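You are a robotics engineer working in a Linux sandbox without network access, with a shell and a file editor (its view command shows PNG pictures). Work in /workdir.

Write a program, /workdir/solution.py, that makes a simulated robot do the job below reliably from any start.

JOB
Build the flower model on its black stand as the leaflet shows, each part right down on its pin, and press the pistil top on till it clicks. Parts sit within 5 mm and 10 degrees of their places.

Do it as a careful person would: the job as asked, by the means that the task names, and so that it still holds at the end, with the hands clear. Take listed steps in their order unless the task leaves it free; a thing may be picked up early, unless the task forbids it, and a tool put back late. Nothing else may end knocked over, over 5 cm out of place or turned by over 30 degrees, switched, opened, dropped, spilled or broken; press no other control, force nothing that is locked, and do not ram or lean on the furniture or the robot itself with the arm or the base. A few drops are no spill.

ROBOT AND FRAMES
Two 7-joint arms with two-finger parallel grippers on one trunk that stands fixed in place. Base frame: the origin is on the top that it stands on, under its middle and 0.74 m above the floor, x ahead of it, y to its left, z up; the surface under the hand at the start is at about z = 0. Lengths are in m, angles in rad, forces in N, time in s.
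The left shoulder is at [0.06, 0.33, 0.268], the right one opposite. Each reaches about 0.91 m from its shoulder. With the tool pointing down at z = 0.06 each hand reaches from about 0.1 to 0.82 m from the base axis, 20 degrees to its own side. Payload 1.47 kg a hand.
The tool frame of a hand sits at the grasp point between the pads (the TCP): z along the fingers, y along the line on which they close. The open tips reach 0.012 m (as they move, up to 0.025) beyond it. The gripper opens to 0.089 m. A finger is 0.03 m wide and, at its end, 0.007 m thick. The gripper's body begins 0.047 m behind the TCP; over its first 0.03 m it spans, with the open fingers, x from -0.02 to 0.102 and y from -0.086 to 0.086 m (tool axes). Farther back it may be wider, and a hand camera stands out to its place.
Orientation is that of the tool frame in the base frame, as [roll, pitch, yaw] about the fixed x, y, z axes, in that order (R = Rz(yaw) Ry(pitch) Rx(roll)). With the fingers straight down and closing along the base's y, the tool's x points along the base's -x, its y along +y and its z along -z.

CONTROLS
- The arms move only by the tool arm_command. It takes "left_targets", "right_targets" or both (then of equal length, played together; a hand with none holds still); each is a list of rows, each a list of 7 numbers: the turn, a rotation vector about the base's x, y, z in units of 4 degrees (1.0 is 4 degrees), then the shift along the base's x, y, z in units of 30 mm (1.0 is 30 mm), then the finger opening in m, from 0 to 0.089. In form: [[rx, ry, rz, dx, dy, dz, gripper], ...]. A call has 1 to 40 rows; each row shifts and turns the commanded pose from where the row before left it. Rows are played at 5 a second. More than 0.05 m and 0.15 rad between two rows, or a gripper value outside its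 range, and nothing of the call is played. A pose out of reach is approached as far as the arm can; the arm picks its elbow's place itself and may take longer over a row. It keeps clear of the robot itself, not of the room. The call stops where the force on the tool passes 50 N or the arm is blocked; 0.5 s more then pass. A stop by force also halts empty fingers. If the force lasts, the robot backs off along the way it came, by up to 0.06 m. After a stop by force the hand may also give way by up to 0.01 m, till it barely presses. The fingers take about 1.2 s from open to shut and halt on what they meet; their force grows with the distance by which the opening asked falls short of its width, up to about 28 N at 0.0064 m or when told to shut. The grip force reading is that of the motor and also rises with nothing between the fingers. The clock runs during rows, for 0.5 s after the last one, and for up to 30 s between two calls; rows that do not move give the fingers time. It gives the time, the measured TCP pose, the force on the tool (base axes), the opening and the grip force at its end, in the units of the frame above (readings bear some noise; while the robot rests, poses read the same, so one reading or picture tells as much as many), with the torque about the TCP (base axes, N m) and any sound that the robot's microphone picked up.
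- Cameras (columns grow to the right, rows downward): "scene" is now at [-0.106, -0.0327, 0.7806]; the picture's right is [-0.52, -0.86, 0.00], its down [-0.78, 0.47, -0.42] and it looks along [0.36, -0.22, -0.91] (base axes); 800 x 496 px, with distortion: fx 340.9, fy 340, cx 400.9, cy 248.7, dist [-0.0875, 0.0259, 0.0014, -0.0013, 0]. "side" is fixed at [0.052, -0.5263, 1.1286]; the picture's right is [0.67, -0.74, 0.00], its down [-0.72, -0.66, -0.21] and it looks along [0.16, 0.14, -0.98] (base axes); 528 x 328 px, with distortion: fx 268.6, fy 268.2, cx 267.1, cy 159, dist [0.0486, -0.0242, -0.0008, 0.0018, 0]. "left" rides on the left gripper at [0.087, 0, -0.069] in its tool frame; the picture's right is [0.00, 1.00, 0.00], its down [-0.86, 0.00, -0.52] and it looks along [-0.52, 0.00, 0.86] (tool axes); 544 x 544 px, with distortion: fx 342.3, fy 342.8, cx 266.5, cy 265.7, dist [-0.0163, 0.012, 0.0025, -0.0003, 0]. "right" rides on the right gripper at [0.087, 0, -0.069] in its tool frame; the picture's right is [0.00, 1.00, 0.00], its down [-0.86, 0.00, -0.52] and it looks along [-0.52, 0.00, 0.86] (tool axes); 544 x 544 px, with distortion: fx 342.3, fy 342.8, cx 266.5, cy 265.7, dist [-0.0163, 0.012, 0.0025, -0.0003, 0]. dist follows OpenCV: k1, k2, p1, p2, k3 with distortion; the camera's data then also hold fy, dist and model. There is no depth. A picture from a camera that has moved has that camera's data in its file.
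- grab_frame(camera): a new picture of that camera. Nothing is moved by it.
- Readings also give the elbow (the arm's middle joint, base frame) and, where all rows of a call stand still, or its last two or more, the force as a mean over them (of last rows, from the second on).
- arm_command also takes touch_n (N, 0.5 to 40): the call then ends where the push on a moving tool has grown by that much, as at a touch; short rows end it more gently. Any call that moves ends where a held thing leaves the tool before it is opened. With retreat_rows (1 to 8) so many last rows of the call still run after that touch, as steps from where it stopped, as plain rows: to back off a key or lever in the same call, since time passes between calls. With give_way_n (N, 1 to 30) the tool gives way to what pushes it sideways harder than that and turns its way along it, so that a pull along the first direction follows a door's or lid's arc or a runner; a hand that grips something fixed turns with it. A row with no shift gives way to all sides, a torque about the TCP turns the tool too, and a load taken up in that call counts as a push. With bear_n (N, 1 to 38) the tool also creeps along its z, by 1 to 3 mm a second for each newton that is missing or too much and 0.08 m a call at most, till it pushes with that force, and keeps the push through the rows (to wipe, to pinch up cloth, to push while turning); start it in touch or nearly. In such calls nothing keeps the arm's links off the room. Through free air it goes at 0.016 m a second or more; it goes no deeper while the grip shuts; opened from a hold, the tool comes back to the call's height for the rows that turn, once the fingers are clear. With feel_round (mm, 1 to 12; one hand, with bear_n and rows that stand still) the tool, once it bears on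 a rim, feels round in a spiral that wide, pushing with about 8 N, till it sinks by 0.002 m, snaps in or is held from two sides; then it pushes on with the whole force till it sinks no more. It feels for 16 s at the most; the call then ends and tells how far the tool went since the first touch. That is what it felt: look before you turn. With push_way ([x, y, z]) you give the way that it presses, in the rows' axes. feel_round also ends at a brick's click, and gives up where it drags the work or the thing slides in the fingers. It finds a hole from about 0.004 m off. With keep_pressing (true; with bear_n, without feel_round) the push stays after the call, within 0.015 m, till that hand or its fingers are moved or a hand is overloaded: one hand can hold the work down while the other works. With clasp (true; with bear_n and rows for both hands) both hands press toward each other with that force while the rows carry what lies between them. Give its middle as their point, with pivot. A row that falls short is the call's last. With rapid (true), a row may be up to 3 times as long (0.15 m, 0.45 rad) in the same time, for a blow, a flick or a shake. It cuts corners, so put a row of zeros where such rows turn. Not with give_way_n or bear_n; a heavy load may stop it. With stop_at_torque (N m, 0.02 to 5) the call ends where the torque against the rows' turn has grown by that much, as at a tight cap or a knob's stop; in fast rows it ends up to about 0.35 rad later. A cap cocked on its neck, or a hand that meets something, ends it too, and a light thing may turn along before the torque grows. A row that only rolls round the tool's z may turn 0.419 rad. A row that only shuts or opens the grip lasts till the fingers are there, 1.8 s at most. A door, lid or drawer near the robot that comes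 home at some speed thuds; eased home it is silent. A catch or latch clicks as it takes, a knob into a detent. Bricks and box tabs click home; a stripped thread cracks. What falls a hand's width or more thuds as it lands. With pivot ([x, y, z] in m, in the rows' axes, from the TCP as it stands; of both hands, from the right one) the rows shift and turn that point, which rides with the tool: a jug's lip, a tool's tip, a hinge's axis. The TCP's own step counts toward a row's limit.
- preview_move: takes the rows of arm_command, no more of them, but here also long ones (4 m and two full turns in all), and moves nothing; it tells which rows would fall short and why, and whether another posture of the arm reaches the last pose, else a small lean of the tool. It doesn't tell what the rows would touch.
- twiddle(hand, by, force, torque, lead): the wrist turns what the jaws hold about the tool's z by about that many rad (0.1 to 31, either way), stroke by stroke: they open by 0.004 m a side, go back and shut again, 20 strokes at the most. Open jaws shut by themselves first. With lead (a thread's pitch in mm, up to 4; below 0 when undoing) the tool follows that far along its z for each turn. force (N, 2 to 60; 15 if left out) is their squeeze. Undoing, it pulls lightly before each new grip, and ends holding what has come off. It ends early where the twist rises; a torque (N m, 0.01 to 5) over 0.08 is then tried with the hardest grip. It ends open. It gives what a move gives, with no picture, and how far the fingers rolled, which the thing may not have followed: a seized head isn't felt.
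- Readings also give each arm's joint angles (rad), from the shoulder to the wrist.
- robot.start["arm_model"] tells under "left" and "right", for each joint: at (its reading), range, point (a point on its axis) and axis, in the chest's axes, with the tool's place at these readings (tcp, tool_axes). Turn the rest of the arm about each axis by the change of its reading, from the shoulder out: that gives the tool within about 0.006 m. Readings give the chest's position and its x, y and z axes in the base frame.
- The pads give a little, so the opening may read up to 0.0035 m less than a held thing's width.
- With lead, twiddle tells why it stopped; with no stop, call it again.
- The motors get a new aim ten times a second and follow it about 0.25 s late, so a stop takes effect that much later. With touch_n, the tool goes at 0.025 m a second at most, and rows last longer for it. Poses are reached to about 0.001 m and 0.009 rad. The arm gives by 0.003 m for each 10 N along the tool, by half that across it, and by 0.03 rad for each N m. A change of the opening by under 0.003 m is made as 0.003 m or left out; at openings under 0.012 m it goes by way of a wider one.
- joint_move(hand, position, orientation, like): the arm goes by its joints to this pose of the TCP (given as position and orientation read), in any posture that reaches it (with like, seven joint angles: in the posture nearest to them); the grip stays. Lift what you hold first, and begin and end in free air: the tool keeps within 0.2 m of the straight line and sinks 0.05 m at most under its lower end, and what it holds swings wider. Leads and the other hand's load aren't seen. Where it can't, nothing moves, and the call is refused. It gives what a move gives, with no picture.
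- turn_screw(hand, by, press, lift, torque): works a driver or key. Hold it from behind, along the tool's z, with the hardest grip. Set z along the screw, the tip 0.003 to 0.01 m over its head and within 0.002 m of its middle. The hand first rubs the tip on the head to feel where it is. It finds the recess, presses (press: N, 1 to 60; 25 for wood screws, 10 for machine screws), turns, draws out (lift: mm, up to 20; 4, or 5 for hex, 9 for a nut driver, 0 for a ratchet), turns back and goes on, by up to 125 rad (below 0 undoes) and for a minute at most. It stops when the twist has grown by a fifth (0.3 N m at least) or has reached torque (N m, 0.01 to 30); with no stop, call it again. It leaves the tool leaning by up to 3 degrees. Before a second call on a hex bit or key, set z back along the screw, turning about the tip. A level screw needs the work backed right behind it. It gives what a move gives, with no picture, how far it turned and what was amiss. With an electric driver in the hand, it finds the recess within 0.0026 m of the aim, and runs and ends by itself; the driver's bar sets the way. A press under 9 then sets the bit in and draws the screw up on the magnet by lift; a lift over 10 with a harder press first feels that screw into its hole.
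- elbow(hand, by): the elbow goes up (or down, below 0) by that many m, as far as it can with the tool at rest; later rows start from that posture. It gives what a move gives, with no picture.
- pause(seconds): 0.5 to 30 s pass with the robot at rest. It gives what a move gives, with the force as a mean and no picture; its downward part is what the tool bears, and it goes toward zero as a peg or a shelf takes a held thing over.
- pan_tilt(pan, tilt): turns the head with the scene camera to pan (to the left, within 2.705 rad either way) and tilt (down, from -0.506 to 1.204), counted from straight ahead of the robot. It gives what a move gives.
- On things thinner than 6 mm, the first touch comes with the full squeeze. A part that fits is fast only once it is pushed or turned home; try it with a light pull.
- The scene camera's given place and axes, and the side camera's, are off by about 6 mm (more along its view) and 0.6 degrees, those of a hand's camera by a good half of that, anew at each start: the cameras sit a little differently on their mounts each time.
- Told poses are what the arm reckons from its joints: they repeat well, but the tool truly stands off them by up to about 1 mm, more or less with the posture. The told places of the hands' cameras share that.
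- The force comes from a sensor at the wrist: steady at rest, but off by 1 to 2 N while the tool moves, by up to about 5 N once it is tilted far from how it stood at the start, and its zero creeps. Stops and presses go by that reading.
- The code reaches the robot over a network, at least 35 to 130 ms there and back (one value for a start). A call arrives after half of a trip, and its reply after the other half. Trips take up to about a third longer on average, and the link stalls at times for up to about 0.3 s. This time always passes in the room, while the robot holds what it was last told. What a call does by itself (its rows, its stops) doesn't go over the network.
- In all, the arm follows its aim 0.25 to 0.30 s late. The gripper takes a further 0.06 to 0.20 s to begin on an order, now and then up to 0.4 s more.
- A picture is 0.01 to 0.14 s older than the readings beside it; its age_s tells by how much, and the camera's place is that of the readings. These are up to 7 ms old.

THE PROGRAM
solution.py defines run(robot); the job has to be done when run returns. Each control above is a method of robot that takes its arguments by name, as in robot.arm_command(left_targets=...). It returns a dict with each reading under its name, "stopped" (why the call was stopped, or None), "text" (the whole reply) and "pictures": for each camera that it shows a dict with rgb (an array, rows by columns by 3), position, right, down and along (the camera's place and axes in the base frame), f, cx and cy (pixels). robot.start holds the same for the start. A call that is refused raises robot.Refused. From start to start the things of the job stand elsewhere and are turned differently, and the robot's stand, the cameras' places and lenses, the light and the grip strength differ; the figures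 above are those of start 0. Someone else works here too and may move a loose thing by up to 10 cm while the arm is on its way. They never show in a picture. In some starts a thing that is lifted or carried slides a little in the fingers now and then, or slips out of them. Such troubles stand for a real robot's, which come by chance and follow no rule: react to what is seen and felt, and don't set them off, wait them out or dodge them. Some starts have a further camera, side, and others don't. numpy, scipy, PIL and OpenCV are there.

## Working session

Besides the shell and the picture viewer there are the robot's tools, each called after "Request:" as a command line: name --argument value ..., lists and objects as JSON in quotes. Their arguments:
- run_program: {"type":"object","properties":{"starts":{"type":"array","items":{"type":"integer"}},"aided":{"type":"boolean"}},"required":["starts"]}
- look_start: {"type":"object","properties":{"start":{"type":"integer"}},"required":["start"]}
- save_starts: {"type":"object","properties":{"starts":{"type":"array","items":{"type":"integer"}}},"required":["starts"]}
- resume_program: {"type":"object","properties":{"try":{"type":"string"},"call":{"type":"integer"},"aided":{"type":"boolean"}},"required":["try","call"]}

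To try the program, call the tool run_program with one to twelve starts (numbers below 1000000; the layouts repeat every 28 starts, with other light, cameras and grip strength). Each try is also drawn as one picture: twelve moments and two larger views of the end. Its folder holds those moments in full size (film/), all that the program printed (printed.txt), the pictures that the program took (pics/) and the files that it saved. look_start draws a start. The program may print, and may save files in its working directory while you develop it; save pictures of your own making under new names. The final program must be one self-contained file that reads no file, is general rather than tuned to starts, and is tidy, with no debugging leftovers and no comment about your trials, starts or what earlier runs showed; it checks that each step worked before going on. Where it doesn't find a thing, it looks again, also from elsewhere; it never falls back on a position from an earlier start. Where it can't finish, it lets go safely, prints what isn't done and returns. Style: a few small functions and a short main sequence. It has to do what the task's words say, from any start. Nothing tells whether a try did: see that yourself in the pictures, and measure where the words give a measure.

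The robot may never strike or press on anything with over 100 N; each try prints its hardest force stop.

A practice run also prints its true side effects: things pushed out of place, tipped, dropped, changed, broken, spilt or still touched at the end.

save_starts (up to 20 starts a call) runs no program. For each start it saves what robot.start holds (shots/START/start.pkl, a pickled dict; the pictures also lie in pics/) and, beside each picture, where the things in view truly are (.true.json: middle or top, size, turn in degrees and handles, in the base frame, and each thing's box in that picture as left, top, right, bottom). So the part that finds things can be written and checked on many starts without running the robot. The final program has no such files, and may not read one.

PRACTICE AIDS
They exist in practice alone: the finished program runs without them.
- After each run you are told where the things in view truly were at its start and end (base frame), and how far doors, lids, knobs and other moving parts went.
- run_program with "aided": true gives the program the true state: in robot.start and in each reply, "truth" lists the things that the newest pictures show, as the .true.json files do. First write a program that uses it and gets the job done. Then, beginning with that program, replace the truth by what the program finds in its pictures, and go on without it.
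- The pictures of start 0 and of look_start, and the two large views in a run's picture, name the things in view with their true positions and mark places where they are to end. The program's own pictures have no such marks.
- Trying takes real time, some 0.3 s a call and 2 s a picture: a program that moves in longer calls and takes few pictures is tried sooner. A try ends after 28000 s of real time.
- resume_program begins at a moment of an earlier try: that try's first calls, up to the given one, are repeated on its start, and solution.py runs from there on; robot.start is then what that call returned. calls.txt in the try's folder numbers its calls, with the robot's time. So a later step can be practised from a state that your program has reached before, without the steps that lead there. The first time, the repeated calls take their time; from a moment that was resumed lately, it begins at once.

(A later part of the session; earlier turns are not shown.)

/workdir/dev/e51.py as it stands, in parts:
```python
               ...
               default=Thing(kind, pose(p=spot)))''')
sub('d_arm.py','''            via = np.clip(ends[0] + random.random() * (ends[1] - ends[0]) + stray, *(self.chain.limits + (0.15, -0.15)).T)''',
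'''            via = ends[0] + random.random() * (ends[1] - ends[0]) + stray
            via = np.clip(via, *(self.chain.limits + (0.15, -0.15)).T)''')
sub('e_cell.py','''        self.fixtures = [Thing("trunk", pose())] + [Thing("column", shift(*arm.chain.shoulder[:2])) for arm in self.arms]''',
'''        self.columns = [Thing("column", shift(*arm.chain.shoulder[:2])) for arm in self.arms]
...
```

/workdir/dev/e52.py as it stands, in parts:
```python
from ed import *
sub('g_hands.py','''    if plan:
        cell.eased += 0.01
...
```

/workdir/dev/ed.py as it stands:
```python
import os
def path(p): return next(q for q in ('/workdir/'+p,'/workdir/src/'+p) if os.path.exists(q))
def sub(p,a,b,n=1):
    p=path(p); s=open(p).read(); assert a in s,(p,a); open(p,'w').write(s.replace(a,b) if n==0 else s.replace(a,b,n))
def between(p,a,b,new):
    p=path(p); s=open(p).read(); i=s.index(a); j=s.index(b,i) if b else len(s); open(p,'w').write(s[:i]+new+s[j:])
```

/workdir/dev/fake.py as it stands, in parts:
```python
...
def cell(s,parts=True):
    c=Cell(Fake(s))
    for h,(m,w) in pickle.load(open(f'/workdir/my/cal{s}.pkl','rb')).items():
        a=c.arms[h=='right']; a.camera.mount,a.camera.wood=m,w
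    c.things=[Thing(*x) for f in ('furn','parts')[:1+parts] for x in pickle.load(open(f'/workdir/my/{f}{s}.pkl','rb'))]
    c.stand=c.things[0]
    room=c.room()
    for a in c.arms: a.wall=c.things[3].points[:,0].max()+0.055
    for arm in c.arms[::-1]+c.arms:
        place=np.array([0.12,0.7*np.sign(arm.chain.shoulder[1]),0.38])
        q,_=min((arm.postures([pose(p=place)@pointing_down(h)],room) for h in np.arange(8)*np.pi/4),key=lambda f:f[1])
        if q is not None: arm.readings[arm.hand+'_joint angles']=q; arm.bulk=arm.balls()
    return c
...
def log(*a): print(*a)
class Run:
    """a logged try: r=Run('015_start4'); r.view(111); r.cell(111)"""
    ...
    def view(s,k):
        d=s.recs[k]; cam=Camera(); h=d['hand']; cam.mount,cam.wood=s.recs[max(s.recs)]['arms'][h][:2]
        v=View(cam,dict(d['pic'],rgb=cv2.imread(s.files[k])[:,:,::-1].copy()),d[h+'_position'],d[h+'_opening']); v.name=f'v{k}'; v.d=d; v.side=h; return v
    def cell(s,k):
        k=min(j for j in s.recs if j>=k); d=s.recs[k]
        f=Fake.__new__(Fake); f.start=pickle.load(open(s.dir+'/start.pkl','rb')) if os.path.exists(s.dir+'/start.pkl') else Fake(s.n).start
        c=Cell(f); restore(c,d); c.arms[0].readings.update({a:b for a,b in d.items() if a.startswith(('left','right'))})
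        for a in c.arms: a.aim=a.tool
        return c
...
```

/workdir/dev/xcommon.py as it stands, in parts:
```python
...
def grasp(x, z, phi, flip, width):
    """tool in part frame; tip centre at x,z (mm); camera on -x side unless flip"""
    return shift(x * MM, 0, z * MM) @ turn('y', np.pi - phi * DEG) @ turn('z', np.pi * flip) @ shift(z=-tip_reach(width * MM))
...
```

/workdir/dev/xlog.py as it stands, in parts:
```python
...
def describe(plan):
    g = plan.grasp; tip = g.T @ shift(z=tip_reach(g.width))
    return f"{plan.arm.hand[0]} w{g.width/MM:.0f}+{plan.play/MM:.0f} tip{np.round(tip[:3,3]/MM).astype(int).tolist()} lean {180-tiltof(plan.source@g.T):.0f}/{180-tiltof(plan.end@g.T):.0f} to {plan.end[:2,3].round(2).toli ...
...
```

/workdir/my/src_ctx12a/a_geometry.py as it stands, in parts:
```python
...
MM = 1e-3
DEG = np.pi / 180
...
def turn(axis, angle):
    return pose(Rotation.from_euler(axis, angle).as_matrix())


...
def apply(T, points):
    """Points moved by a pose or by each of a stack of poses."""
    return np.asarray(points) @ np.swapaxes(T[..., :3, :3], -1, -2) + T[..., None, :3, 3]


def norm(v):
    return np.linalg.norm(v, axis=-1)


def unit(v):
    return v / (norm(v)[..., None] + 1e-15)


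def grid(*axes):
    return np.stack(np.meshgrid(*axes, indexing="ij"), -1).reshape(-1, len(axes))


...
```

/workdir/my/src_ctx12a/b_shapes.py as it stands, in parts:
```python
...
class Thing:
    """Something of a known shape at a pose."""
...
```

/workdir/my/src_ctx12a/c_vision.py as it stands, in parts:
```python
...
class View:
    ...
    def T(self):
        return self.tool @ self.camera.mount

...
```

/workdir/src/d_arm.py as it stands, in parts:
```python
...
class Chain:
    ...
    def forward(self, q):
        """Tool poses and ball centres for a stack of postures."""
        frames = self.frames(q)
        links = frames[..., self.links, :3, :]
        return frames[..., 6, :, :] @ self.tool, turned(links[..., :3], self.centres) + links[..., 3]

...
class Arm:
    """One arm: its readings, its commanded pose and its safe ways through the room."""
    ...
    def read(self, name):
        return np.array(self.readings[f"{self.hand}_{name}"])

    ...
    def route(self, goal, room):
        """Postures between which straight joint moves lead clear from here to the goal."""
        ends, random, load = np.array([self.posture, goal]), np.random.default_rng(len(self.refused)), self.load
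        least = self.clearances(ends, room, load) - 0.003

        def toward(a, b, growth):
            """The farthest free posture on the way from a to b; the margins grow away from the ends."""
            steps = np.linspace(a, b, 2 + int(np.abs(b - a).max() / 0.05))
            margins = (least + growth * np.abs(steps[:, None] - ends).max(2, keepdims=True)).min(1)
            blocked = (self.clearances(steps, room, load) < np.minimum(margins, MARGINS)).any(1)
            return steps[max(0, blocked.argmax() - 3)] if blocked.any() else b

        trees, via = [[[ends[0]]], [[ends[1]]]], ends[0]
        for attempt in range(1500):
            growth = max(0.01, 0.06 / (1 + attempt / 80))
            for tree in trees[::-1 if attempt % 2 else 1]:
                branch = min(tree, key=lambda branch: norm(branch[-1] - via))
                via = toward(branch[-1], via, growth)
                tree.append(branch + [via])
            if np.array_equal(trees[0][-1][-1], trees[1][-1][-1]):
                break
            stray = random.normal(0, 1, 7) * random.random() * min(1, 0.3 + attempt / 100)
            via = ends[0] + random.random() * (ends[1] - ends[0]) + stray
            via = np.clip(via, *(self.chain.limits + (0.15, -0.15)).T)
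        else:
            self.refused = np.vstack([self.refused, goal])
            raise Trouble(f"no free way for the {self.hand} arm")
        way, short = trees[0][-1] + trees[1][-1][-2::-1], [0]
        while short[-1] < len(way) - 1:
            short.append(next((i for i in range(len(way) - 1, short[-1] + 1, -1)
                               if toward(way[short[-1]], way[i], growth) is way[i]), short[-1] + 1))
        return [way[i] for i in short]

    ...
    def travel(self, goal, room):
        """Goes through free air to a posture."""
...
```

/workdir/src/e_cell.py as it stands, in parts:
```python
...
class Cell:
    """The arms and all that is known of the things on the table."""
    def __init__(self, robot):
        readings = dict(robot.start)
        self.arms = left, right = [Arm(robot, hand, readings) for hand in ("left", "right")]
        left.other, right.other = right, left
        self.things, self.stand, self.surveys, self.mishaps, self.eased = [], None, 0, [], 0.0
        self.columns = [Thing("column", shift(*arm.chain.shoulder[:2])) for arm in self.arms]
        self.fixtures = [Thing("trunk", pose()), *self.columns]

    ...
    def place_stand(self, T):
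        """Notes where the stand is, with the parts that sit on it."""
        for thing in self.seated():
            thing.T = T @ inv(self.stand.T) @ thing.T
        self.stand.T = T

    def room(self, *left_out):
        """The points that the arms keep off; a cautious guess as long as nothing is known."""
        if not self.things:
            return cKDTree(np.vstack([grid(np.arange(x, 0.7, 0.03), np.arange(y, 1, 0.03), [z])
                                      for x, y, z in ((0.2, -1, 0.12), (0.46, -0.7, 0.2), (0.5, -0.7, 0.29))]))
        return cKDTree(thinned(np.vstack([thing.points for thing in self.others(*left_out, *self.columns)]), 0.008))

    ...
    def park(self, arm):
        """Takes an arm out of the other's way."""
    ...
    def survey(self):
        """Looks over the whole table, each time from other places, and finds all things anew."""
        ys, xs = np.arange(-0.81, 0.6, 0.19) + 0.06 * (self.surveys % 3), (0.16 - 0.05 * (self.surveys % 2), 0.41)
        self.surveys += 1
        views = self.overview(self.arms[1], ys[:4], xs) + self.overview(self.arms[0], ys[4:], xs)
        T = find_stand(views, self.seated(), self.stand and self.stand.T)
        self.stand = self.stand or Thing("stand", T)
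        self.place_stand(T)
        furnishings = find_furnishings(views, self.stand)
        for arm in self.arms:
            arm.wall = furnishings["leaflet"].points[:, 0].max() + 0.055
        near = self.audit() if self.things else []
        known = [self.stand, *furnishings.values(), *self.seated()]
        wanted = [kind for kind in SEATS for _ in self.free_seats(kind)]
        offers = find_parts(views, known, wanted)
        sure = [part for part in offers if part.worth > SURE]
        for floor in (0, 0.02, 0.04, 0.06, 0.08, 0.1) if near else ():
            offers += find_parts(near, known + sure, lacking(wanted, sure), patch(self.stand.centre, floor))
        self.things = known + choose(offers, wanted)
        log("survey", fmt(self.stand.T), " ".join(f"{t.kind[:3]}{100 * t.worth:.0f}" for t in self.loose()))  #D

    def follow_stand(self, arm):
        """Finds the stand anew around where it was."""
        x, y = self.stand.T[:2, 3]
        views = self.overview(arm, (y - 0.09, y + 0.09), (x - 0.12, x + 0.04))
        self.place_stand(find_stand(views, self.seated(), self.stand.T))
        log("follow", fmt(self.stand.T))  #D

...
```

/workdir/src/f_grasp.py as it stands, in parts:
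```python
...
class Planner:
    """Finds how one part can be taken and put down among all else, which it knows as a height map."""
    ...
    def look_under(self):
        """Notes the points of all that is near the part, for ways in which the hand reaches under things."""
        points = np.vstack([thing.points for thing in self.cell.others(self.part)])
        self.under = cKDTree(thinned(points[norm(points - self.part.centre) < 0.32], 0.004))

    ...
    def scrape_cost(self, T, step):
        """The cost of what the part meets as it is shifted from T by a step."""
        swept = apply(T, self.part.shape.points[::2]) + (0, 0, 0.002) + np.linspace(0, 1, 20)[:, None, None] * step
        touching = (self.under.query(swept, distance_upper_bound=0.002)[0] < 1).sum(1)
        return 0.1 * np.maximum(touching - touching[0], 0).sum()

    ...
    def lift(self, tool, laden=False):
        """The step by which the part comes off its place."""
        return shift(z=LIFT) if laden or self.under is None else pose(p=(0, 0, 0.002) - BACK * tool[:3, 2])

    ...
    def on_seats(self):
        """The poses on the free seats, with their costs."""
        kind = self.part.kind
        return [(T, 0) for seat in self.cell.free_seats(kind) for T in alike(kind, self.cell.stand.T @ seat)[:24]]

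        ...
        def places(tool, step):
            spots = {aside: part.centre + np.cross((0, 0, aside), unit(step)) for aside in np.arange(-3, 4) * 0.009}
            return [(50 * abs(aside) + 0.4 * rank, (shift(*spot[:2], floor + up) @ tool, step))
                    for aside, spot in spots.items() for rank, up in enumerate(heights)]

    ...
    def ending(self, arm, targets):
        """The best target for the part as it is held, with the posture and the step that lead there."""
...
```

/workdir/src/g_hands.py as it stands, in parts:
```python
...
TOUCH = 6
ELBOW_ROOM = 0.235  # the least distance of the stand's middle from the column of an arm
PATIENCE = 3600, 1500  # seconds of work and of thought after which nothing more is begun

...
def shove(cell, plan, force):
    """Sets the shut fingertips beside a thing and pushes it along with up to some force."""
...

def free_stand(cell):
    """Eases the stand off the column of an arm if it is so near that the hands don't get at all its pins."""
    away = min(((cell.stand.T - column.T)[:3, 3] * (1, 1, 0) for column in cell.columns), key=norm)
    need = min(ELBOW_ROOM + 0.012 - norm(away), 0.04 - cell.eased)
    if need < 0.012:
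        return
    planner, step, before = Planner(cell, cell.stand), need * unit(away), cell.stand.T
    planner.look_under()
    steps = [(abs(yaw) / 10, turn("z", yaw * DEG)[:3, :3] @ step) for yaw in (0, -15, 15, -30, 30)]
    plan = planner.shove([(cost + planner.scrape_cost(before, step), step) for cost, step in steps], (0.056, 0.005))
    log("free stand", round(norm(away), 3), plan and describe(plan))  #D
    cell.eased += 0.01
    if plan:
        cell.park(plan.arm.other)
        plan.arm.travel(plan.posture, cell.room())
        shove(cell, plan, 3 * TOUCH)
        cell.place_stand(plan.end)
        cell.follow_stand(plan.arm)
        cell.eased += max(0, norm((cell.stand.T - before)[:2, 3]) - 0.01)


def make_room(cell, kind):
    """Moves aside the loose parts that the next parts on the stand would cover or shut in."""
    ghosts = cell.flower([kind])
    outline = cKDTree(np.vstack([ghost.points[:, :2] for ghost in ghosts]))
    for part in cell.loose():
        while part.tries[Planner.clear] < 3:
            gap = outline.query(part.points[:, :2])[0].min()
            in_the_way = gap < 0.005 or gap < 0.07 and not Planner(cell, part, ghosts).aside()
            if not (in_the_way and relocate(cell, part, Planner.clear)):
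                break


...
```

View /workdir/runs/032_start65/film.png

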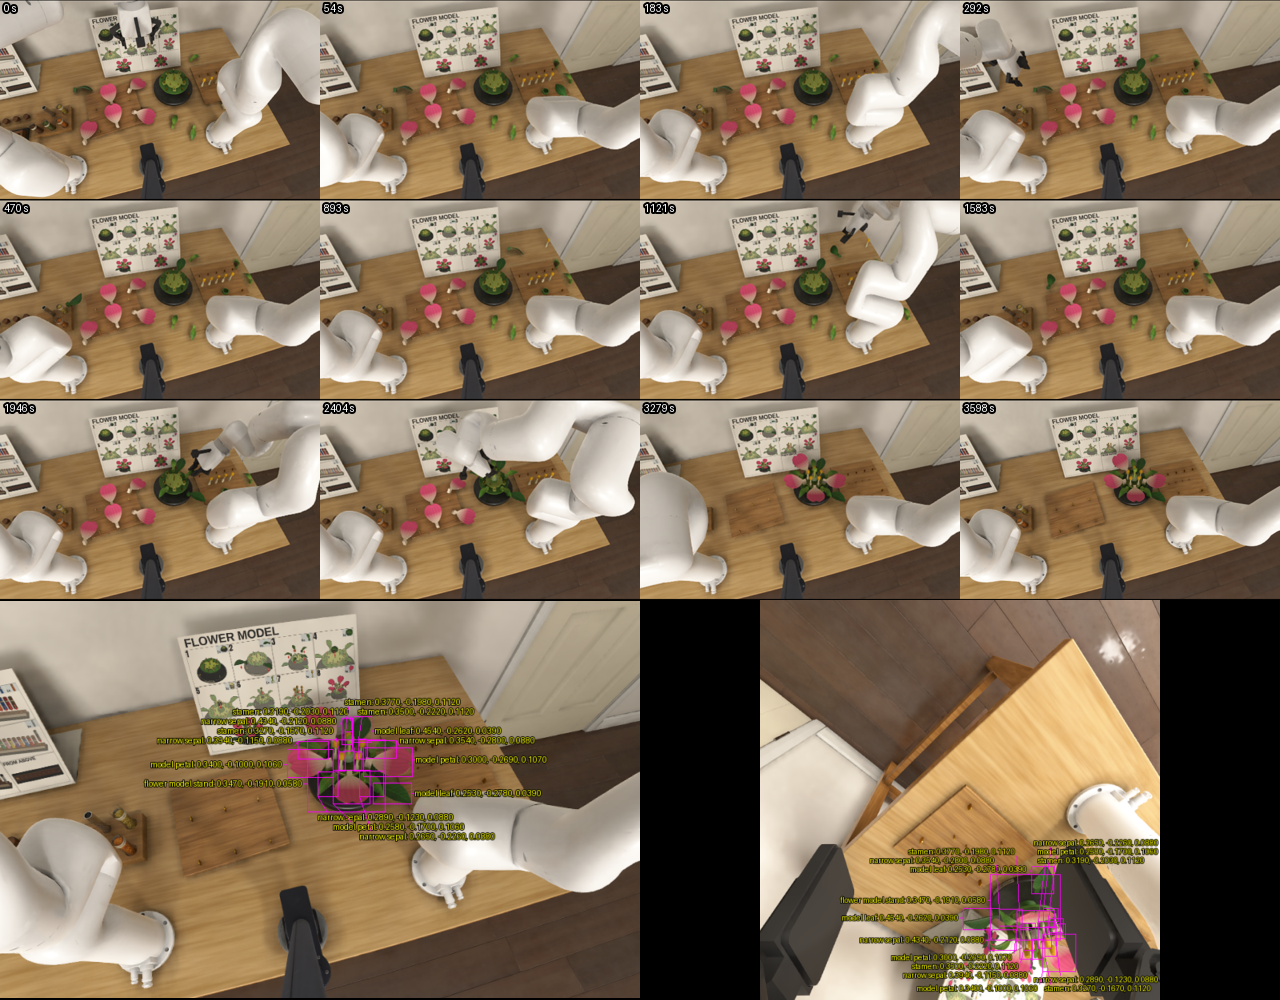

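```bash
cd /workdir; sed -n '/^13[4-6][0-9] /p' runs/032_start65/log.txt | cut -c1-120; grep -E "^ *(135[89]|136[0-6])\b" runs/032_start65/calls.txt | cut -c1-230
cd dev; cat > e53.py <<'EOF'
from ed import *
between('g_hands.py','def free_stand(cell):','def make_room','''def free_stand(cell):
    """Eases the stand away from the robot while it is so near that the hands don't get at all its pins."""
    def room_at(places):
        return norm(places[..., None, :] - [thing.T[:2, 3] for thing in cell.fixtures]).min(-1)

    spots = cell.home + grid(*[np.arange(-0.036, 0.037, 0.003)] * 2)
    spots = spots[norm(spots - cell.home) < 0.0385]
    goal = spots[(norm(spots - cell.home) + 9 * np.maximum(ELBOW_ROOM + 0.012 - room_at(spots), 0)).argmin()]
    while room_at(cell.stand.T[:2, 3]) < min(ELBOW_ROOM, room_at(goal) - 0.01) and cell.stand.tries[free_stand] < 5:
        planner, way = Planner(cell, cell.stand), np.r_[goal - cell.stand.T[:2, 3], 0]
        planner.look_under()
        steps = [(abs(yaw) / 10, apply(turn("z", yaw * DEG), [unit(way)])[0] * min(norm(way), 0.045))
                 for yaw in (0, -15, 15, -30, 30, -45, 45)]
        plan = planner.shove([(cost + planner.scrape_cost(cell.stand.T, step), step) for cost, step in steps],
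                             (0.056, 0.005))
        log("free stand", cell.stand.T[:2, 3] / MM, goal / MM, plan and describe(plan))  #D
        cell.stand.tries[free_stand] += 1 if plan else 3
        if plan is None:
            return
        cell.park(plan.arm.other)
        plan.arm.travel(plan.posture, cell.room())
        shove(cell, plan, 3 * TOUCH)
        cell.place_stand(plan.end)
        cell.follow_stand(plan.arm)


''')
sub('e_cell.py','self.mishaps, self.eased = [], None, 0, [], 0.0','self.mishaps, self.home = [], None, 0, [], None')
sub('e_cell.py','''        self.stand = self.stand or Thing("stand", T)
''','''        if self.stand is None:
            self.stand, self.home = Thing("stand", T), T[:2, 3]
''')
sub('g_hands.py',"# the least distance of the stand's middle from the column of an arm","# the least distance of the stand's middle from the trunk and from the column of an arm")
EOF
cp -r ../src ../my/src_ctx12b; PYTHONPATH=. python e53.py
cat > t51.py <<'EOF'
from fake import *
def sh(cell,plan,f): print('  ',(plan.end-plan.source)[:2,3]/MM,((plan.source@plan.grasp.T)[:3,3]/MM),plan.lift[:2,3]/MM,round(time.time()-t))
lib.shove=sh; Cell.park=Cell.follow_stand=Arm.travel=lambda *a:None
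for name,k in (('032_start78',64),('030_start22',50)):
    c=Run(name).cell(k); c.home=np.array([0.2505,-0.245])
    for a in c.arms: a.part=None
    t=time.time(); free_stand(c); print(c.stand.T[:2,3]/MM,round(time.time()-t))
print(sorted(round(norm(cell(s).stand.T[:2,3]),3) for s in range(14)))
EOF
OMP_NUM_THREADS=1 timeout 200 python t51.py; cd ..; grep -h -m1 survey runs/029*/log.txt runs/030*/log.txt | cut -d'[' -f2 | tr '\n' ' '
```

```text
1340 2886   slid 2.3 off [ 0.2 -0.1] open 77.0 F[-0.6  0.1  0.6] stop
1341 2886   stand 0.37 225 [-0.1 -0.2 0.3][-0.1 -0. -0. ]
1341 2886   on pin 0.51 [-0.3 -0.  2.5][-0.1 0.3 -0. ] petal 490 v1341
1345 2893   stand 0.41 337 [-0.  0.2 0.6][-0.1 -0.  0.1]
1345 2893   on pin 0.63 [-0.6 -0.1 2.1][0.6 3.1 0.7] petal 376 v1344
1345 2893 petal direct [0.21, 0.25, 0.01] r w79+11 tip[70, 0, 43] lean 3/24 to [0.38, -0.23]
1354 2911   inspect petal 2 0.55 moved [ 0.5 -0.1 -0.9] tilt 26
1354 2911   plan r w79+11 tip[70, 0, 43] lean 2/24 to [0.38, -0.23]
1358 2923   before 0.64 0.88 [-0.3 -0.1 0.3][-0.3 0.3 0.1] v1358
1361 2930   grip 78.6 open 77.3 F[-0.4 -0.8  3. ] 
1364 2934   held 0.44 [-0.5 -0.7 -1.9][-0.7 0. -0. ] open 77.3 v1364
1364 2934   SLID? 0.44 [-0.5 -0.7 -1.9][-0.7 0. -0. ] 145
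1365 2939   SOUND thud
1365 2939   STOP joint_move stopped (right hand): the held thing left the tool; the commanded pose is now the measured o
1365 2939 TROUBLE the right arm was stopped on its way
1367 2941 TROUBLE a petal has slipped out
1358 2948.2 s grab_frame
1359 2950.0 s joint_move
1360 2950.1 s grab_frame
1361 2953.0 s joint_move
1362 2953.1 s grab_frame
1363 2954.8 s joint_move
1364 2955.0 s grab_frame
1365 2957.1 s joint_move
1366 2957.4 s grab_frame
free stand [ 185.  -189.7] [ 286.5 -233. ] r w0+0 tip[-82, 38, 56] lean 0/0 to [0.23, -0.21]
   [ 41.4 -17.7] [ 101.8 -154.3   81.4] [ 53.9 -23. ] 1
free stand [ 226.4 -207.3] [ 286.5 -233. ] r w0+0 tip[-82, 38, 56] lean 0/0 to [0.27, -0.23]
   [ 41.4 -17.7] [ 143.1 -171.9   81.4] [ 53.9 -23. ] 1
free stand [ 267.8 -225. ] [ 286.5 -233. ] l w0+0 tip[-82, 38, 56] lean 0/0 to [0.29, -0.23]
   [18.7 -8. ] [ 184.5 -189.6   81.4] [ 31.2 -13.3] 1
[ 286.5 -233. ] 1
free stand [ 251.8 -244.3] [ 286.5 -233. ] l w0+0 tip[-90, -40, 64] lean 20/20 to [0.29, -0.23]
   [34.7 11.3] [ 165.1 -276.2   83.9] [46.6 15.1] 2
[ 286.5 -233. ] 2
[np.float64(0.244), np.float64(0.247), np.float64(0.314), np.float64(0.318), np.float64(0.321), np.float64(0.34), np.float64(0.345), np.float64(0.397), np.float64(0.405), np.float64(0.408), np.float64(0.419), np.float64(0.45), np.float64(0.499), np.float64(0.544)]
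291.6 50.8  0.9] 302.3 65.8  0.1] 318.6 -245.9  0.1] 337.6 -334.4  0.4] 347.6 71.4 -0.2] 352.7 71.5  0.3] 315.1 -359.7  0.6] 289.9 -252.5  0. ] 315. -359.7  0.5] 251.8 -244.3  -2.6] 347.2 -97.3  0.2] 275.9 -64.1 -0.8] 334.1 -132.3  1.2] 284.4 -235.4  0.7] 309.6 -448.2  -0.6] 342.3 -41.9 -0.1] 349. -191.6  -0.4] 
```

```bash
cd /workdir/dev; cat > t52.py <<'EOF'
from fake import *
rows=[]
for n in (65,76):
    r=Run(f'032_start{n}'); ks=sorted(r.recs)
    for a,b in zip(ks,ks[1:]):
        A,B=r.recs[a],r.recs[b]; h=B['hand']
        if b-a==2 and A['hand']==h:
            dq=np.abs(np.subtract(A[h+'_joint angles'],B[h+'_joint angles'])); 
            rows.append((dq.max(),dq.argmax(),norm(np.subtract(A[h+'_position'],B[h+'_position'])),B['clock']-A['clock']))
rows=np.array(rows)
for lo,hi in ((0,.2),(.2,.35),(.35,.5),(.5,.75),(.75,1),(1,1.5),(1.5,2),(2,3),(3,6)):
    m=rows[(rows[:,0]>lo)&(rows[:,0]<=hi)]
    if len(m): i=m[:,3].argsort()[:3]; print(lo,hi,len(m),m[i].round(2).tolist())
import re
for f in sorted(glob.glob('/workdir/runs/03[02]*/log.txt')+glob.glob('/workdir/runs/029*/log.txt')):
    L=open(f).read().split('\n'); name=f.split('/')[-2]; r=None
    for i,l in enumerate(L):
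        if 'left the tool' in l:
            k=int(l.split()[0]); h='left' if '(left' in l else 'right'
            try:
                r=r or Run(name); ks=sorted(r.recs); a=max(j for j in ks if j<k); b=min(j for j in ks if j>k)
                kind=list(r.recs[a]['held'].values())[0][0] if r.recs[a]['held'] else '?'
                s=next(int(x.split()[0]) for x in L[i:] if ' survey ' in x); c=min(j for j in ks if j>s)
                old=[T[:3,3] for kk,T,_ in r.recs[a]['things'] if kk==kind]; new=[T[:3,3] for kk,T,_ in r.recs[c]['things'] if kk==kind and all(norm(T[:3,3]-o)>0.015 for o in old)]
                print(name,l.split()[3][:5],kind,np.round(r.recs[a][h+'_position'],2),np.round(r.recs[b][h+'_position'],2),np.round(new,2).tolist())
            except Exception as e: print(name,'?')
EOF
OMP_NUM_THREADS=1 python t52.py
```

```text
0 0.2 9 [[0.01, 3.0, 0.0, 3.1], [0.01, 6.0, 0.0, 3.3], [0.1, 5.0, 0.0, 3.4]]
0.2 0.35 41 [[0.35, 0.0, 0.1, 1.6], [0.23, 0.0, 0.18, 2.1], [0.21, 0.0, 0.18, 2.1]]
0.35 0.5 15 [[0.35, 1.0, 0.23, 1.5], [0.35, 0.0, 0.1, 1.6], [0.49, 6.0, 0.19, 1.6]]
0.5 0.75 85 [[0.52, 0.0, 0.19, 1.7], [0.5, 6.0, 0.23, 1.7], [0.53, 4.0, 0.07, 1.7]]
0.75 1 49 [[0.88, 0.0, 0.19, 2.0], [0.85, 6.0, 0.21, 2.0], [0.76, 0.0, 0.22, 2.0]]
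1 1.5 42 [[1.02, 0.0, 0.26, 2.3], [1.03, 0.0, 0.08, 2.3], [1.01, 0.0, 0.21, 2.4]]
1.5 2 8 [[1.71, 6.0, 0.06, 3.1], [1.78, 6.0, 0.07, 3.1], [1.7, 6.0, 0.07, 3.1]]
2 3 9 [[2.16, 6.0, 0.03, 3.6], [2.07, 6.0, 0.04, 3.6], [2.06, 6.0, 0.03, 3.6]]
3 6 18 [[3.07, 6.0, 0.34, 4.6], [3.14, 6.0, 0.33, 4.8], [3.4, 6.0, 0.02, 5.0]]
029_start16 joint sepal [0.4 0.  0.1] [ 0.4 -0.1  0.2] [[0.4, -0.11, 0.02]]
029_start16 joint stamen [ 0.3 -0.6  0.2] [ 0.3 -0.5  0.2] [[0.37, -0.54, 0.02]]
029_start17 arm_c ? [ 0.4 -0.2  0.1] [ 0.4 -0.2  0.1] []
029_start17 arm_c ? [0.5 0.1 0.1] [0.5 0.1 0.1] []
029_start19 arm_c ? [ 0.3 -0.2  0.1] [ 0.3 -0.2  0.2] []
029_start19 arm_c ? [ 0.3 -0.2  0.1] [ 0.3 -0.2  0.1] []
029_start19 joint petal [0.4 0.3 0.2] [0.5 0.3 0.2] [[0.48, 0.3, 0.03]]
029_start19 ?
029_start21 arm_c ? [0.6 0.1 0.1] [0.1 0.7 0.4] []
029_start21 joint petal [0.2 0.  0.2] [ 0.2 -0.1  0.2] [[0.24, -0.12, 0.0]]
030_start24 arm_c ? [0.3 0.2 0.1] [0.3 0.2 0.1] []
030_start26 arm_c ? [0.5 0.1 0.1] [0.5 0.1 0.1] []
030_start26 joint sepal [ 0.4 -0.6  0.2] [ 0.6 -0.6  0.3] []
030_start27 joint petal [ 0.3 -0.2  0.2] [ 0.3 -0.2  0.2] [[0.4, -0.36, 0.01]]
032_start56 arm_c ? [0.5 0.2 0.1] [0.6 0.2 0.1] []
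032_start56 joint stamen [ 0.3 -0.6  0.2] [ 0.3 -0.6  0.2] []
032_start65 joint leaf [0.5 0.3 0.1] [0.5 0.2 0.1] [[0.36, 0.36, 0.05]]
032_start65 arm_c leaf [ 0.5 -0.5  0.1] [ 0.5 -0.5  0.2] [[0.5, -0.47, 0.02]]
032_start65 joint petal [0.2 0.2 0.1] [0.5 0.1 0.4] []
032_start68 joint stamen [ 0.3 -0.2  0.2] [ 0.4 -0.1  0.2] [[0.37, -0.15, 0.01]]
032_start78 arm_c leaf [ 0.4 -0.3  0.1] [ 0.4 -0.4  0.1] [[0.2, -0.59, 0.05]]
032_start78 arm_c leaf [ 0.  -0.6  0.2] [ 0.1 -0.6  0.1] [[0.2, -0.59, 0.05]]
032_start78 joint leaf [ 0.1 -0.6  0.2] [ 0.1 -0.6  0.2] [[0.2, -0.59, 0.05]]
```

```bash
cd /workdir/dev; cat > t53.py <<'EOF'
from fake import *
out=[]
for n in map(int,sys.argv[1:]):
    r=Run(f'032_start{n}'); ks=sorted(r.recs); L=open(r.dir+'/log.txt').read().split('\n')
    grips=[int(l.split()[0]) for l in L if ' grip ' in l]
    for g in grips:
        a=min(k for k in ks if k>g); c=r.cell(a); arm=next((x for x in c.arms if x.part),None)
        if arm is None: continue
        b=min(k for k in ks if k>a); P=Planner(c,arm.part)
        if n==65 and a==1364: goal=P.ending(arm,P.on_seats())[1]
        elif arm.hand in r.recs[b]['held']: goal=np.array(r.recs[b][arm.hand+'_joint angles'])
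        else: continue
        t=time.time()
        try: way=arm.route(goal,P.room)
        except Trouble: print(n,a,'noway'); continue
        p=np.vstack([arm.chain.forward(np.linspace(u,v,12))[0][:,:3,3] for u,v in pairwise(way)])
        e=p[[0,-1]]; low,high=np.minimum(e.min(0),(0.1,9,0)),np.maximum(e.max(0),(0.4,-9,0.22))
        out.append((n,a,len(way)-1,sum(np.abs(v-u).max() for u,v in pairwise(way)),norm(p-np.clip(p,low,high)).max(),p[:,0].max(),p[:,2].max(),time.time()-t))
out=np.array(out); np.set_printoptions(precision=2,suppress=True); print(len(out),out[:,2:].mean(0),out[:,2:].max(0),(out[:,4]>0.08).sum(),(out[:,4]>0.15).sum()); print(out[out[:,4].argsort()[::-1][:7]])
EOF
export OMP_NUM_THREADS=1; python t53.py 65 56 68 82
cat > e54.py <<'EOF'
from ed import *
sub('d_arm.py','''from here to the goal."""
''','''from here to the goal.

        As far as it can be, a held part stays low and doesn't swing out beyond where it starts and ends."""
''')
sub('d_arm.py','''
        def toward(a, b, growth):''','''        places = self.chain.forward(ends)[0][:, :3, 3]
        bounds = np.minimum(places.min(0), (0.1, np.inf, 0)), np.maximum(places.max(0), (0.4, -np.inf, 0.22))

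        def toward(a, b, attempt):''')
sub('d_arm.py','''            margins = (least + growth''','''            growth = max(0.01, 0.06 / (1 + attempt / 80))
            margins = (least + growth''')
sub('d_arm.py','''            return steps[max(0, blocked''','''            if self.part:
                tools = self.chain.forward(steps)[0][:, :3, 3]
                blocked |= norm(tools - np.clip(tools, *bounds)) > 0.06 + attempt / 1000
            return steps[max(0, blocked''')
sub('d_arm.py','''            growth = max(0.01, 0.06 / (1 + attempt / 80))
            for tree''','''            for tree''')
sub('d_arm.py','toward(branch[-1], via, growth)','toward(branch[-1], via, attempt)')
sub('d_arm.py','way[i], growth)','way[i], attempt)')
EOF
PYTHONPATH=. python e54.py; python t53.py 65 56 68 82
```

```text
114 [1.69 2.62 0.17 0.48 0.37 0.41] [ 4.    6.07  0.64  0.65  0.86 10.76] 60 53
[[  65.    438.      3.      3.93    0.64    0.58    0.86    2.39]
 [  56.    121.      3.      3.77    0.52    0.59    0.73    0.9 ]
 [  65.   1364.      2.      1.84    0.49    0.58    0.72    0.09]
 [  82.    195.      2.      1.29    0.49    0.56    0.7     0.06]
 [  68.    670.      2.      3.74    0.49    0.53    0.74    0.21]
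 [  65.    473.      3.      4.      0.49    0.59    0.71    2.  ]
 [  82.    126.      2.      6.07    0.49    0.56    0.68    0.54]]
114 [1.93 2.56 0.04 0.45 0.25 0.75] [ 5.    7.38  0.27  0.65  0.49 13.95] 20 3
[[  56.    121.      2.      3.08    0.27    0.61    0.49    5.73]
 [  65.    438.      4.      3.41    0.21    0.55    0.32    3.53]
 [  65.    332.      4.      3.33    0.18    0.59    0.4     2.91]
 [  65.   1433.      2.      2.6     0.14    0.54    0.29    2.2 ]
 [  56.    186.      3.      7.38    0.14    0.56    0.28    4.43]
 [  82.    126.      5.      6.32    0.12    0.5     0.34    5.31]
 [  65.    857.      3.      5.4     0.12    0.36    0.3    13.95]]
```

```bash
cd /workdir; sed -i 's/^PATIENCE = 3600, 1500/PATIENCE = 4200, 1500/' src/g_hands.py; cp -r src my/src_ctx12c; dev/build.sh; awk 'length>120' solution.py; grep -n "log(\|open(\|#D" solution.py | head; sed -n '/def route/,/def pieces/p' solution.py; grep -n "eased" solution.py
```

```text
262:    return np.diff(np.log(rgb.astype(np.float32) + 10), axis=-1)
    def route(self, goal, room):
        """Postures between which straight joint moves lead clear from here to the goal.

        As far as it can be, a held part stays low and doesn't swing out beyond where it starts and ends."""
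        ends, random, load = np.array([self.posture, goal]), np.random.default_rng(len(self.refused)), self.load
        least = self.clearances(ends, room, load) - 0.003
        places = self.chain.forward(ends)[0][:, :3, 3]
        bounds = np.minimum(places.min(0), (0.1, np.inf, 0)), np.maximum(places.max(0), (0.4, -np.inf, 0.22))

        def toward(a, b, attempt):
            """The farthest free posture on the way from a to b; the margins grow away from the ends."""
            steps = np.linspace(a, b, 2 + int(np.abs(b - a).max() / 0.05))
            growth = max(0.01, 0.06 / (1 + attempt / 80))
            margins = (least + growth * np.abs(steps[:, None] - ends).max(2, keepdims=True)).min(1)
            blocked = (self.clearances(steps, room, load) < np.minimum(margins, MARGINS)).any(1)
            if self.part:
                tools = self.chain.forward(steps)[0][:, :3, 3]
                blocked |= norm(tools - np.clip(tools, *bounds)) > 0.06 + attempt / 1000
            return steps[max(0, blocked.argmax() - 3)] if blocked.any() else b

        trees, via = [[[ends[0]]], [[ends[1]]]], ends[0]
        for attempt in range(1500):
            for tree in trees[::-1 if attempt % 2 else 1]:
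                branch = min(tree, key=lambda branch: norm(branch[-1] - via))
                via = toward(branch[-1], via, attempt)
                tree.append(branch + [via])
            if np.array_equal(trees[0][-1][-1], trees[1][-1][-1]):
                break
            stray = random.normal(0, 1, 7) * random.random() * min(1, 0.3 + attempt / 100)
            via = ends[0] + random.random() * (ends[1] - ends[0]) + stray
            via = np.clip(via, *(self.chain.limits + (0.15, -0.15)).T)
        else:
            self.refused = np.vstack([self.refused, goal])
            raise Trouble(f"no free way for the {self.hand} arm")
        way, short = trees[0][-1] + trees[1][-1][-2::-1], [0]
        while short[-1] < len(way) - 1:
            short.append(next((i for i in range(len(way) - 1, short[-1] + 1, -1)
                               if toward(way[short[-1]], way[i], attempt) is way[i]), short[-1] + 1))
        return [way[i] for i in short]

    def pieces(self, start, goal):
```

Request:
run_program --starts '[106,85,88,91,94]'

```text
start 106: the program ran to its end; ended at 2703 s after 1240 calls; force stops 0; side effects: none; picture: runs/033_start106/film.png
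truly, at the start (base frame, m): flower model stand middle [0.251, -0.245, 0.058], turned -90.0 degrees; model leaf middle [0.291, 0.132, 0.029], turned 0.0 degrees; model leaf middle [0.283, -0.633, 0.029], turned 0.0 degrees; narrow sepal middle [0.149, -0.46, 0.01], turned -1.0 degrees; model petal middle [0.157, 0.176, 0.011], turned 46.0 degrees; stamen middle [0.323, -0.441, 0.042], turned -90.0 degrees; narrow sepal middle [0.466, -0.479, 0.016], turned 4.0 degrees; model petal middle [0.177, 0.05, 0.036], turned 0.0 degrees; stamen middle [0.323, -0.48, 0.042], turned -90.0 degrees; narrow sepal middle [0.51, -0.552, 0.01], turned 130.0 degrees; model petal middle [0.177, -0.033, 0.036], turned 0.0 degrees; narrow sepal middle [0.186, -0.67, 0.01], turned -108.0 degrees; model petal middle [0.292, 0.049, 0.036], turned 0.0 degrees; stamen middle [0.323, -0.558, 0.042], turned -90.0 degrees; narrow sepal middle [0.421, -0.722, 0.01], turned -174.0 degrees; model petal middle [0.451, 0.207, 0.005], turned 0.0 degrees
truly, at the end (base frame, m): flower model stand middle [0.288, -0.232, 0.058], turned -91.0 degrees; model leaf middle [0.211, -0.129, 0.039], turned 127.0 degrees; model leaf middle [0.208, -0.332, 0.039], turned -129.0 degrees; narrow sepal middle [0.361, -0.18, 0.088], turned 35.0 degrees; model petal middle [0.214, -0.284, 0.106], turned -145.0 degrees; stamen middle [0.313, -0.25, 0.112], turned 69.0 degrees; narrow sepal middle [0.262, -0.146, 0.088], turned 107.0 degrees; model petal middle [0.215, -0.177, 0.106], turned 143.0 degrees; stamen middle [0.314, -0.214, 0.112], turned 79.0 degrees; narrow sepal middle [0.199, -0.23, 0.088], turned 179.0 degrees; model petal middle [0.38, -0.233, 0.106], turned -1.0 degrees; stamen middle [0.28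, -0.202, 0.112], turned 159.0 degrees; narrow sepal middle [0.259, -0.316, 0.088], turned -110.0 degrees; model petal middle [0.318, -0.145, 0.106], turned 71.0 degrees; stamen middle [0.258, -0.231, 0.112], turned -146.0 degrees; narrow sepal middle [0.36, -0.285, 0.088], turned -37.0 degrees

start 85: the program ran to its end; ended at 2452 s after 1193 calls; force stops 0; side effects: none; picture: runs/033_start85/film.png
truly, at the start (base frame, m): flower model stand middle [0.318, -0.122, 0.058], turned -91.0 degrees; model leaf middle [0.425, 0.345, 0.009], turned 118.0 degrees; model leaf middle [0.147, -0.601, 0.009], turned 1.0 degrees; narrow sepal middle [0.114, -0.188, 0.01], turned -142.0 degrees; model petal middle [0.25, 0.248, 0.011], turned 128.0 degrees; stamen middle [0.323, -0.341, 0.042], turned -90.0 degrees; narrow sepal middle [0.253, -0.619, 0.01], turned -152.0 degrees; model petal middle [0.278, 0.125, 0.036], turned 0.0 degrees; stamen middle [0.323, -0.38, 0.042], turned -90.0 degrees; narrow sepal middle [0.441, -0.324, 0.011], turned 180.0 degrees; model petal middle [0.278, 0.042, 0.036], turned 0.0 degrees; stamen middle [0.323, -0.419, 0.042], turned -90.0 degrees; narrow sepal middle [0.146, -0.461, 0.01], turned 173.0 degrees; model petal middle [0.393, 0.125, 0.036], turned 0.0 degrees; stamen middle [0.323, -0.458, 0.042], turned -90.0 degrees; narrow sepal middle [0.499, -0.471, 0.01], turned 109.0 degrees
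truly, at the end (base frame, m): flower model stand middle [0.318, -0.122, 0.058], turned -91.0 degrees; model leaf middle [0.237, -0.222, 0.039], turned -129.0 degrees; model leaf middle [0.241, -0.019, 0.039], turned 127.0 degrees; narrow sepal middle [0.391, -0.071, 0.088], turned 35.0 degrees; model petal middle [0.245, -0.067, 0.106], turned 143.0 degrees; stamen middle [0.344, -0.105, 0.112], turned 81.0 degrees; narrow sepal middle [0.229, -0.12, 0.088], turned 179.0 degrees; model petal middle [0.41, -0.124, 0.106], turned -1.0 degrees; stamen middle [0.309, -0.092, 0.112], turned 152.0 degrees; narrow sepal middle [0.289, -0.206, 0.088], turned -109.0 degrees; model petal middle [0.243, -0.174, 0.106], turned -145.0 degrees; stamen middle [0.287, -0.121, 0.112], turned -128.0 degrees; narrow sepal middle [0.292, -0.036, 0.088], turned 107.0 degrees; model petal middle [0.348, -0.036, 0.106], turned 71.0 degrees; stamen middle [0.308, -0.151, 0.112], turned -62.0 degrees; narrow sepal middle [0.389, -0.176, 0.088], turned -37.0 degrees

start 88: the program ran to its end; ended at 1494 s after 777 calls; force stops 0; side effects: none; picture: runs/033_start88/film.png
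truly, at the start (base frame, m): flower model stand middle [0.343, -0.042, 0.058], turned -107.0 degrees; model leaf middle [0.439, 0.409, 0.014], turned 114.0 degrees; model leaf middle [0.263, -0.505, 0.009], turned -29.0 degrees; narrow sepal middle [0.437, -0.231, 0.013], turned 153.0 degrees; model petal middle [0.288, 0.357, 0.036], turned -5.0 degrees; stamen middle [0.323, -0.241, 0.042], turned -90.0 degrees; narrow sepal middle [0.42, -0.487, 0.01], turned 154.0 degrees; model petal middle [0.281, 0.274, 0.036], turned -5.0 degrees; stamen middle [0.323, -0.28, 0.042], turned -90.0 degrees; narrow sepal middle [0.147, -0.03, 0.01], turned 68.0 degrees; model petal middle [0.274, 0.191, 0.036], turned -5.0 degrees; stamen middle [0.323, -0.319, 0.042], turned -90.0 degrees; narrow sepal middle [0.243, -0.251, 0.02], turned -124.0 degrees; model petal middle [0.395, 0.264, 0.036], turned -5.0 degrees; stamen middle [0.323, -0.358, 0.042], turned -90.0 degrees; narrow sepal middle [0.504, -0.314, 0.01], turned 63.0 degrees
truly, at the end (base frame, m): flower model stand middle [0.343, -0.042, 0.058], turned -107.0 degrees; model leaf middle [0.238, -0.116, 0.039], turned -145.0 degrees; model leaf middle [0.297, 0.078, 0.039], turned 111.0 degrees; narrow sepal middle [0.341, 0.048, 0.088], turned 91.0 degrees; model petal middle [0.344, -0.133, 0.107], turned -89.0 degrees; stamen middle [0.372, -0.031, 0.112], turned 73.0 degrees; narrow sepal middle [0.396, -0.113, 0.088], turned -53.0 degrees; model petal middle [0.256, -0.072, 0.107], turned -161.0 degrees; stamen middle [0.342, -0.01, 0.112], turned 136.0 degrees; narrow sepal middle [0.427, -0.012, 0.088], turned 19.0 degrees; model petal middle [0.395, 0.034, 0.107], turned 55.0 degrees; stamen middle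 [0.313, -0.032, 0.112], turned -151.0 degrees; narrow sepal middle [0.257, -0.015, 0.088], turned 163.0 degrees; model petal middle [0.287, 0.031, 0.107], turned 127.0 degrees; stamen middle [0.325, -0.067, 0.112], turned -69.0 degrees; narrow sepal middle [0.292, -0.115, 0.088], turned -125.0 degrees

start 91: the program ran to its end; ended at 1332 s after 709 calls; force stops 0; side effects: none; picture: runs/033_start91/film.png
truly, at the start (base frame, m): flower model stand middle [0.333, -0.254, 0.058], turned -165.0 degrees; model leaf middle [0.466, 0.18, 0.014], turned 97.0 degrees; model leaf middle [0.283, -0.633, 0.029], turned 0.0 degrees; narrow sepal middle [0.494, -0.619, 0.01], turned -160.0 degrees; model petal middle [0.255, 0.174, 0.006], turned -176.0 degrees; stamen middle [0.323, -0.441, 0.042], turned -90.0 degrees; narrow sepal middle [0.412, -0.532, 0.02], turned -136.0 degrees; model petal middle [0.175, -0.034, 0.005], turned -101.0 degrees; stamen middle [0.323, -0.48, 0.042], turned -90.0 degrees; narrow sepal middle [0.112, -0.601, 0.01], turned -165.0 degrees; model petal middle [0.303, -0.053, 0.036], turned -1.0 degrees; stamen middle [0.323, -0.519, 0.042], turned -90.0 degrees; narrow sepal middle [0.568, -0.68, 0.01], turned -8.0 degrees; model petal middle [0.42, 0.027, 0.036], turned -1.0 degrees; stamen middle [0.323, -0.558, 0.042], turned -90.0 degrees; narrow sepal middle [0.26, -0.501, 0.02], turned 154.0 degrees
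truly, at the end (base frame, m): flower model stand middle [0.333, -0.254, 0.058], turned -165.0 degrees; model leaf middle [0.215, -0.204, 0.039], turned 157.0 degrees; model leaf middle [0.41, -0.151, 0.039], turned 53.0 degrees; narrow sepal middle [0.31, -0.167, 0.088], turned 105.0 degrees; model petal middle [0.257, -0.304, 0.106], turned -147.0 degrees; stamen middle [0.357, -0.273, 0.112], turned 10.0 degrees; narrow sepal middle [0.408, -0.205, 0.088], turned 33.0 degrees; model petal middle [0.357, -0.342, 0.106], turned -75.0 degrees; stamen middle [0.359, -0.237, 0.112], turned 77.0 degrees; narrow sepal middle [0.244, -0.249, 0.088], turned 177.0 degrees; model petal middle [0.366, -0.168, 0.106], turned 69.0 degrees; stamen middle [0.325, -0.224, 0.112], turned 157.0 degrees; narrow sepal middle [0.302, -0.337, 0.088], turned -111.0 degrees; model petal middle [0.425, -0.258, 0.106], turned -3.0 degrees; stamen middle [0.302, -0.252, 0.112], turned -137.0 degrees; narrow sepal middle [0.403, -0.309, 0.088], turned -39.0 degrees

start 94: the program ran to its end; ended at 2626 s after 1299 calls; force stops 0; side effects: fm petal3 on the floor; picture: runs/033_start94/film.png
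truly, at the start (base frame, m): flower model stand middle [0.246, 0.013, 0.058], turned -94.0 degrees; model leaf middle [0.512, 0.395, 0.014], turned -16.0 degrees; model leaf middle [0.198, -0.406, 0.009], turned 137.0 degrees; narrow sepal middle [0.356, -0.454, 0.01], turned -173.0 degrees; model petal middle [0.312, 0.387, 0.036], turned -7.0 degrees; stamen middle [0.269, -0.17, 0.042], turned -81.0 degrees; narrow sepal middle [0.209, -0.177, 0.016], turned 93.0 degrees; model petal middle [0.076, 0.208, 0.005], turned -79.0 degrees; stamen middle [0.276, -0.208, 0.042], turned -81.0 degrees; narrow sepal middle [0.53, -0.366, 0.01], turned 76.0 degrees; model petal middle [0.293, 0.222, 0.036], turned -7.0 degrees; stamen middle [0.282, -0.247, 0.042], turned -81.0 degrees; narrow sepal middle [0.445, -0.175, 0.01], turned -118.0 degrees; model petal middle [0.416, 0.291, 0.036], turned -7.0 degrees; stamen middle [0.288, -0.285, 0.042], turned -81.0 degrees; narrow sepal middle [0.405, -0.062, 0.01], turned 78.0 degrees
truly, at the end (base frame, m): flower model stand middle [0.246, 0.013, 0.058], turned -94.0 degrees; model leaf middle [0.16, -0.082, 0.039], turned -132.0 degrees; model leaf middle [0.175, 0.12, 0.039], turned 124.0 degrees; narrow sepal middle [0.315, -0.044, 0.088], turned -40.0 degrees; model petal middle [0.269, -0.076, 0.107], turned -76.0 degrees; stamen middle [0.273, 0.029, 0.112], turned 80.0 degrees; narrow sepal middle [0.225, 0.1, 0.088], turned 104.0 degrees; model petal middle [0.176, 0.072, 0.106], turned 140.0 degrees; stamen middle [0.239, 0.043, 0.112], turned 152.0 degrees; narrow sepal middle [0.213, -0.07, 0.088], turned -112.0 degrees; model petal middle [0.338, 0.006, 0.106], turned -4.0 degrees; stamen middle [0.216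, 0.015, 0.112], turned -128.0 degrees; narrow sepal middle [0.157, 0.02, 0.088], turned 176.0 degrees; model petal middle [-0.79, 0.216, -0.735], turned -52.0 degrees; stamen middle [0.235, -0.015, 0.112], turned -64.0 degrees; narrow sepal middle [0.322, 0.06, 0.088], turned 32.0 degrees
Not done: 1 of the petal parts.
```

```bash
cd /workdir; ls runs/033_start94/pics | wc -l; ls runs/033_start94; awk '{print $4}' runs/033_start94/calls.txt | sort | uniq -c; for s in 106 85 88 91 94; do echo $s $(grep -n pause runs/033_start$s/calls.txt | awk '{print $1"@"$2}' | cut -d: -f2 | tr '\n' ' '); done; ls runs/033_start94/pics | grep png | tail -3
```

```text
800
calls.txt
film
film.png
pics
printed.txt
solution.py
    387 arm_command
    396 grab_frame
    511 joint_move
      1 pause
106 1135@2510.7
85 228@477.2 319@651.4 513@1101.3 541@1165.0 659@1421.9
88
91
94 669@1254.8
994_right.png
996_right.png
998_right.png
```

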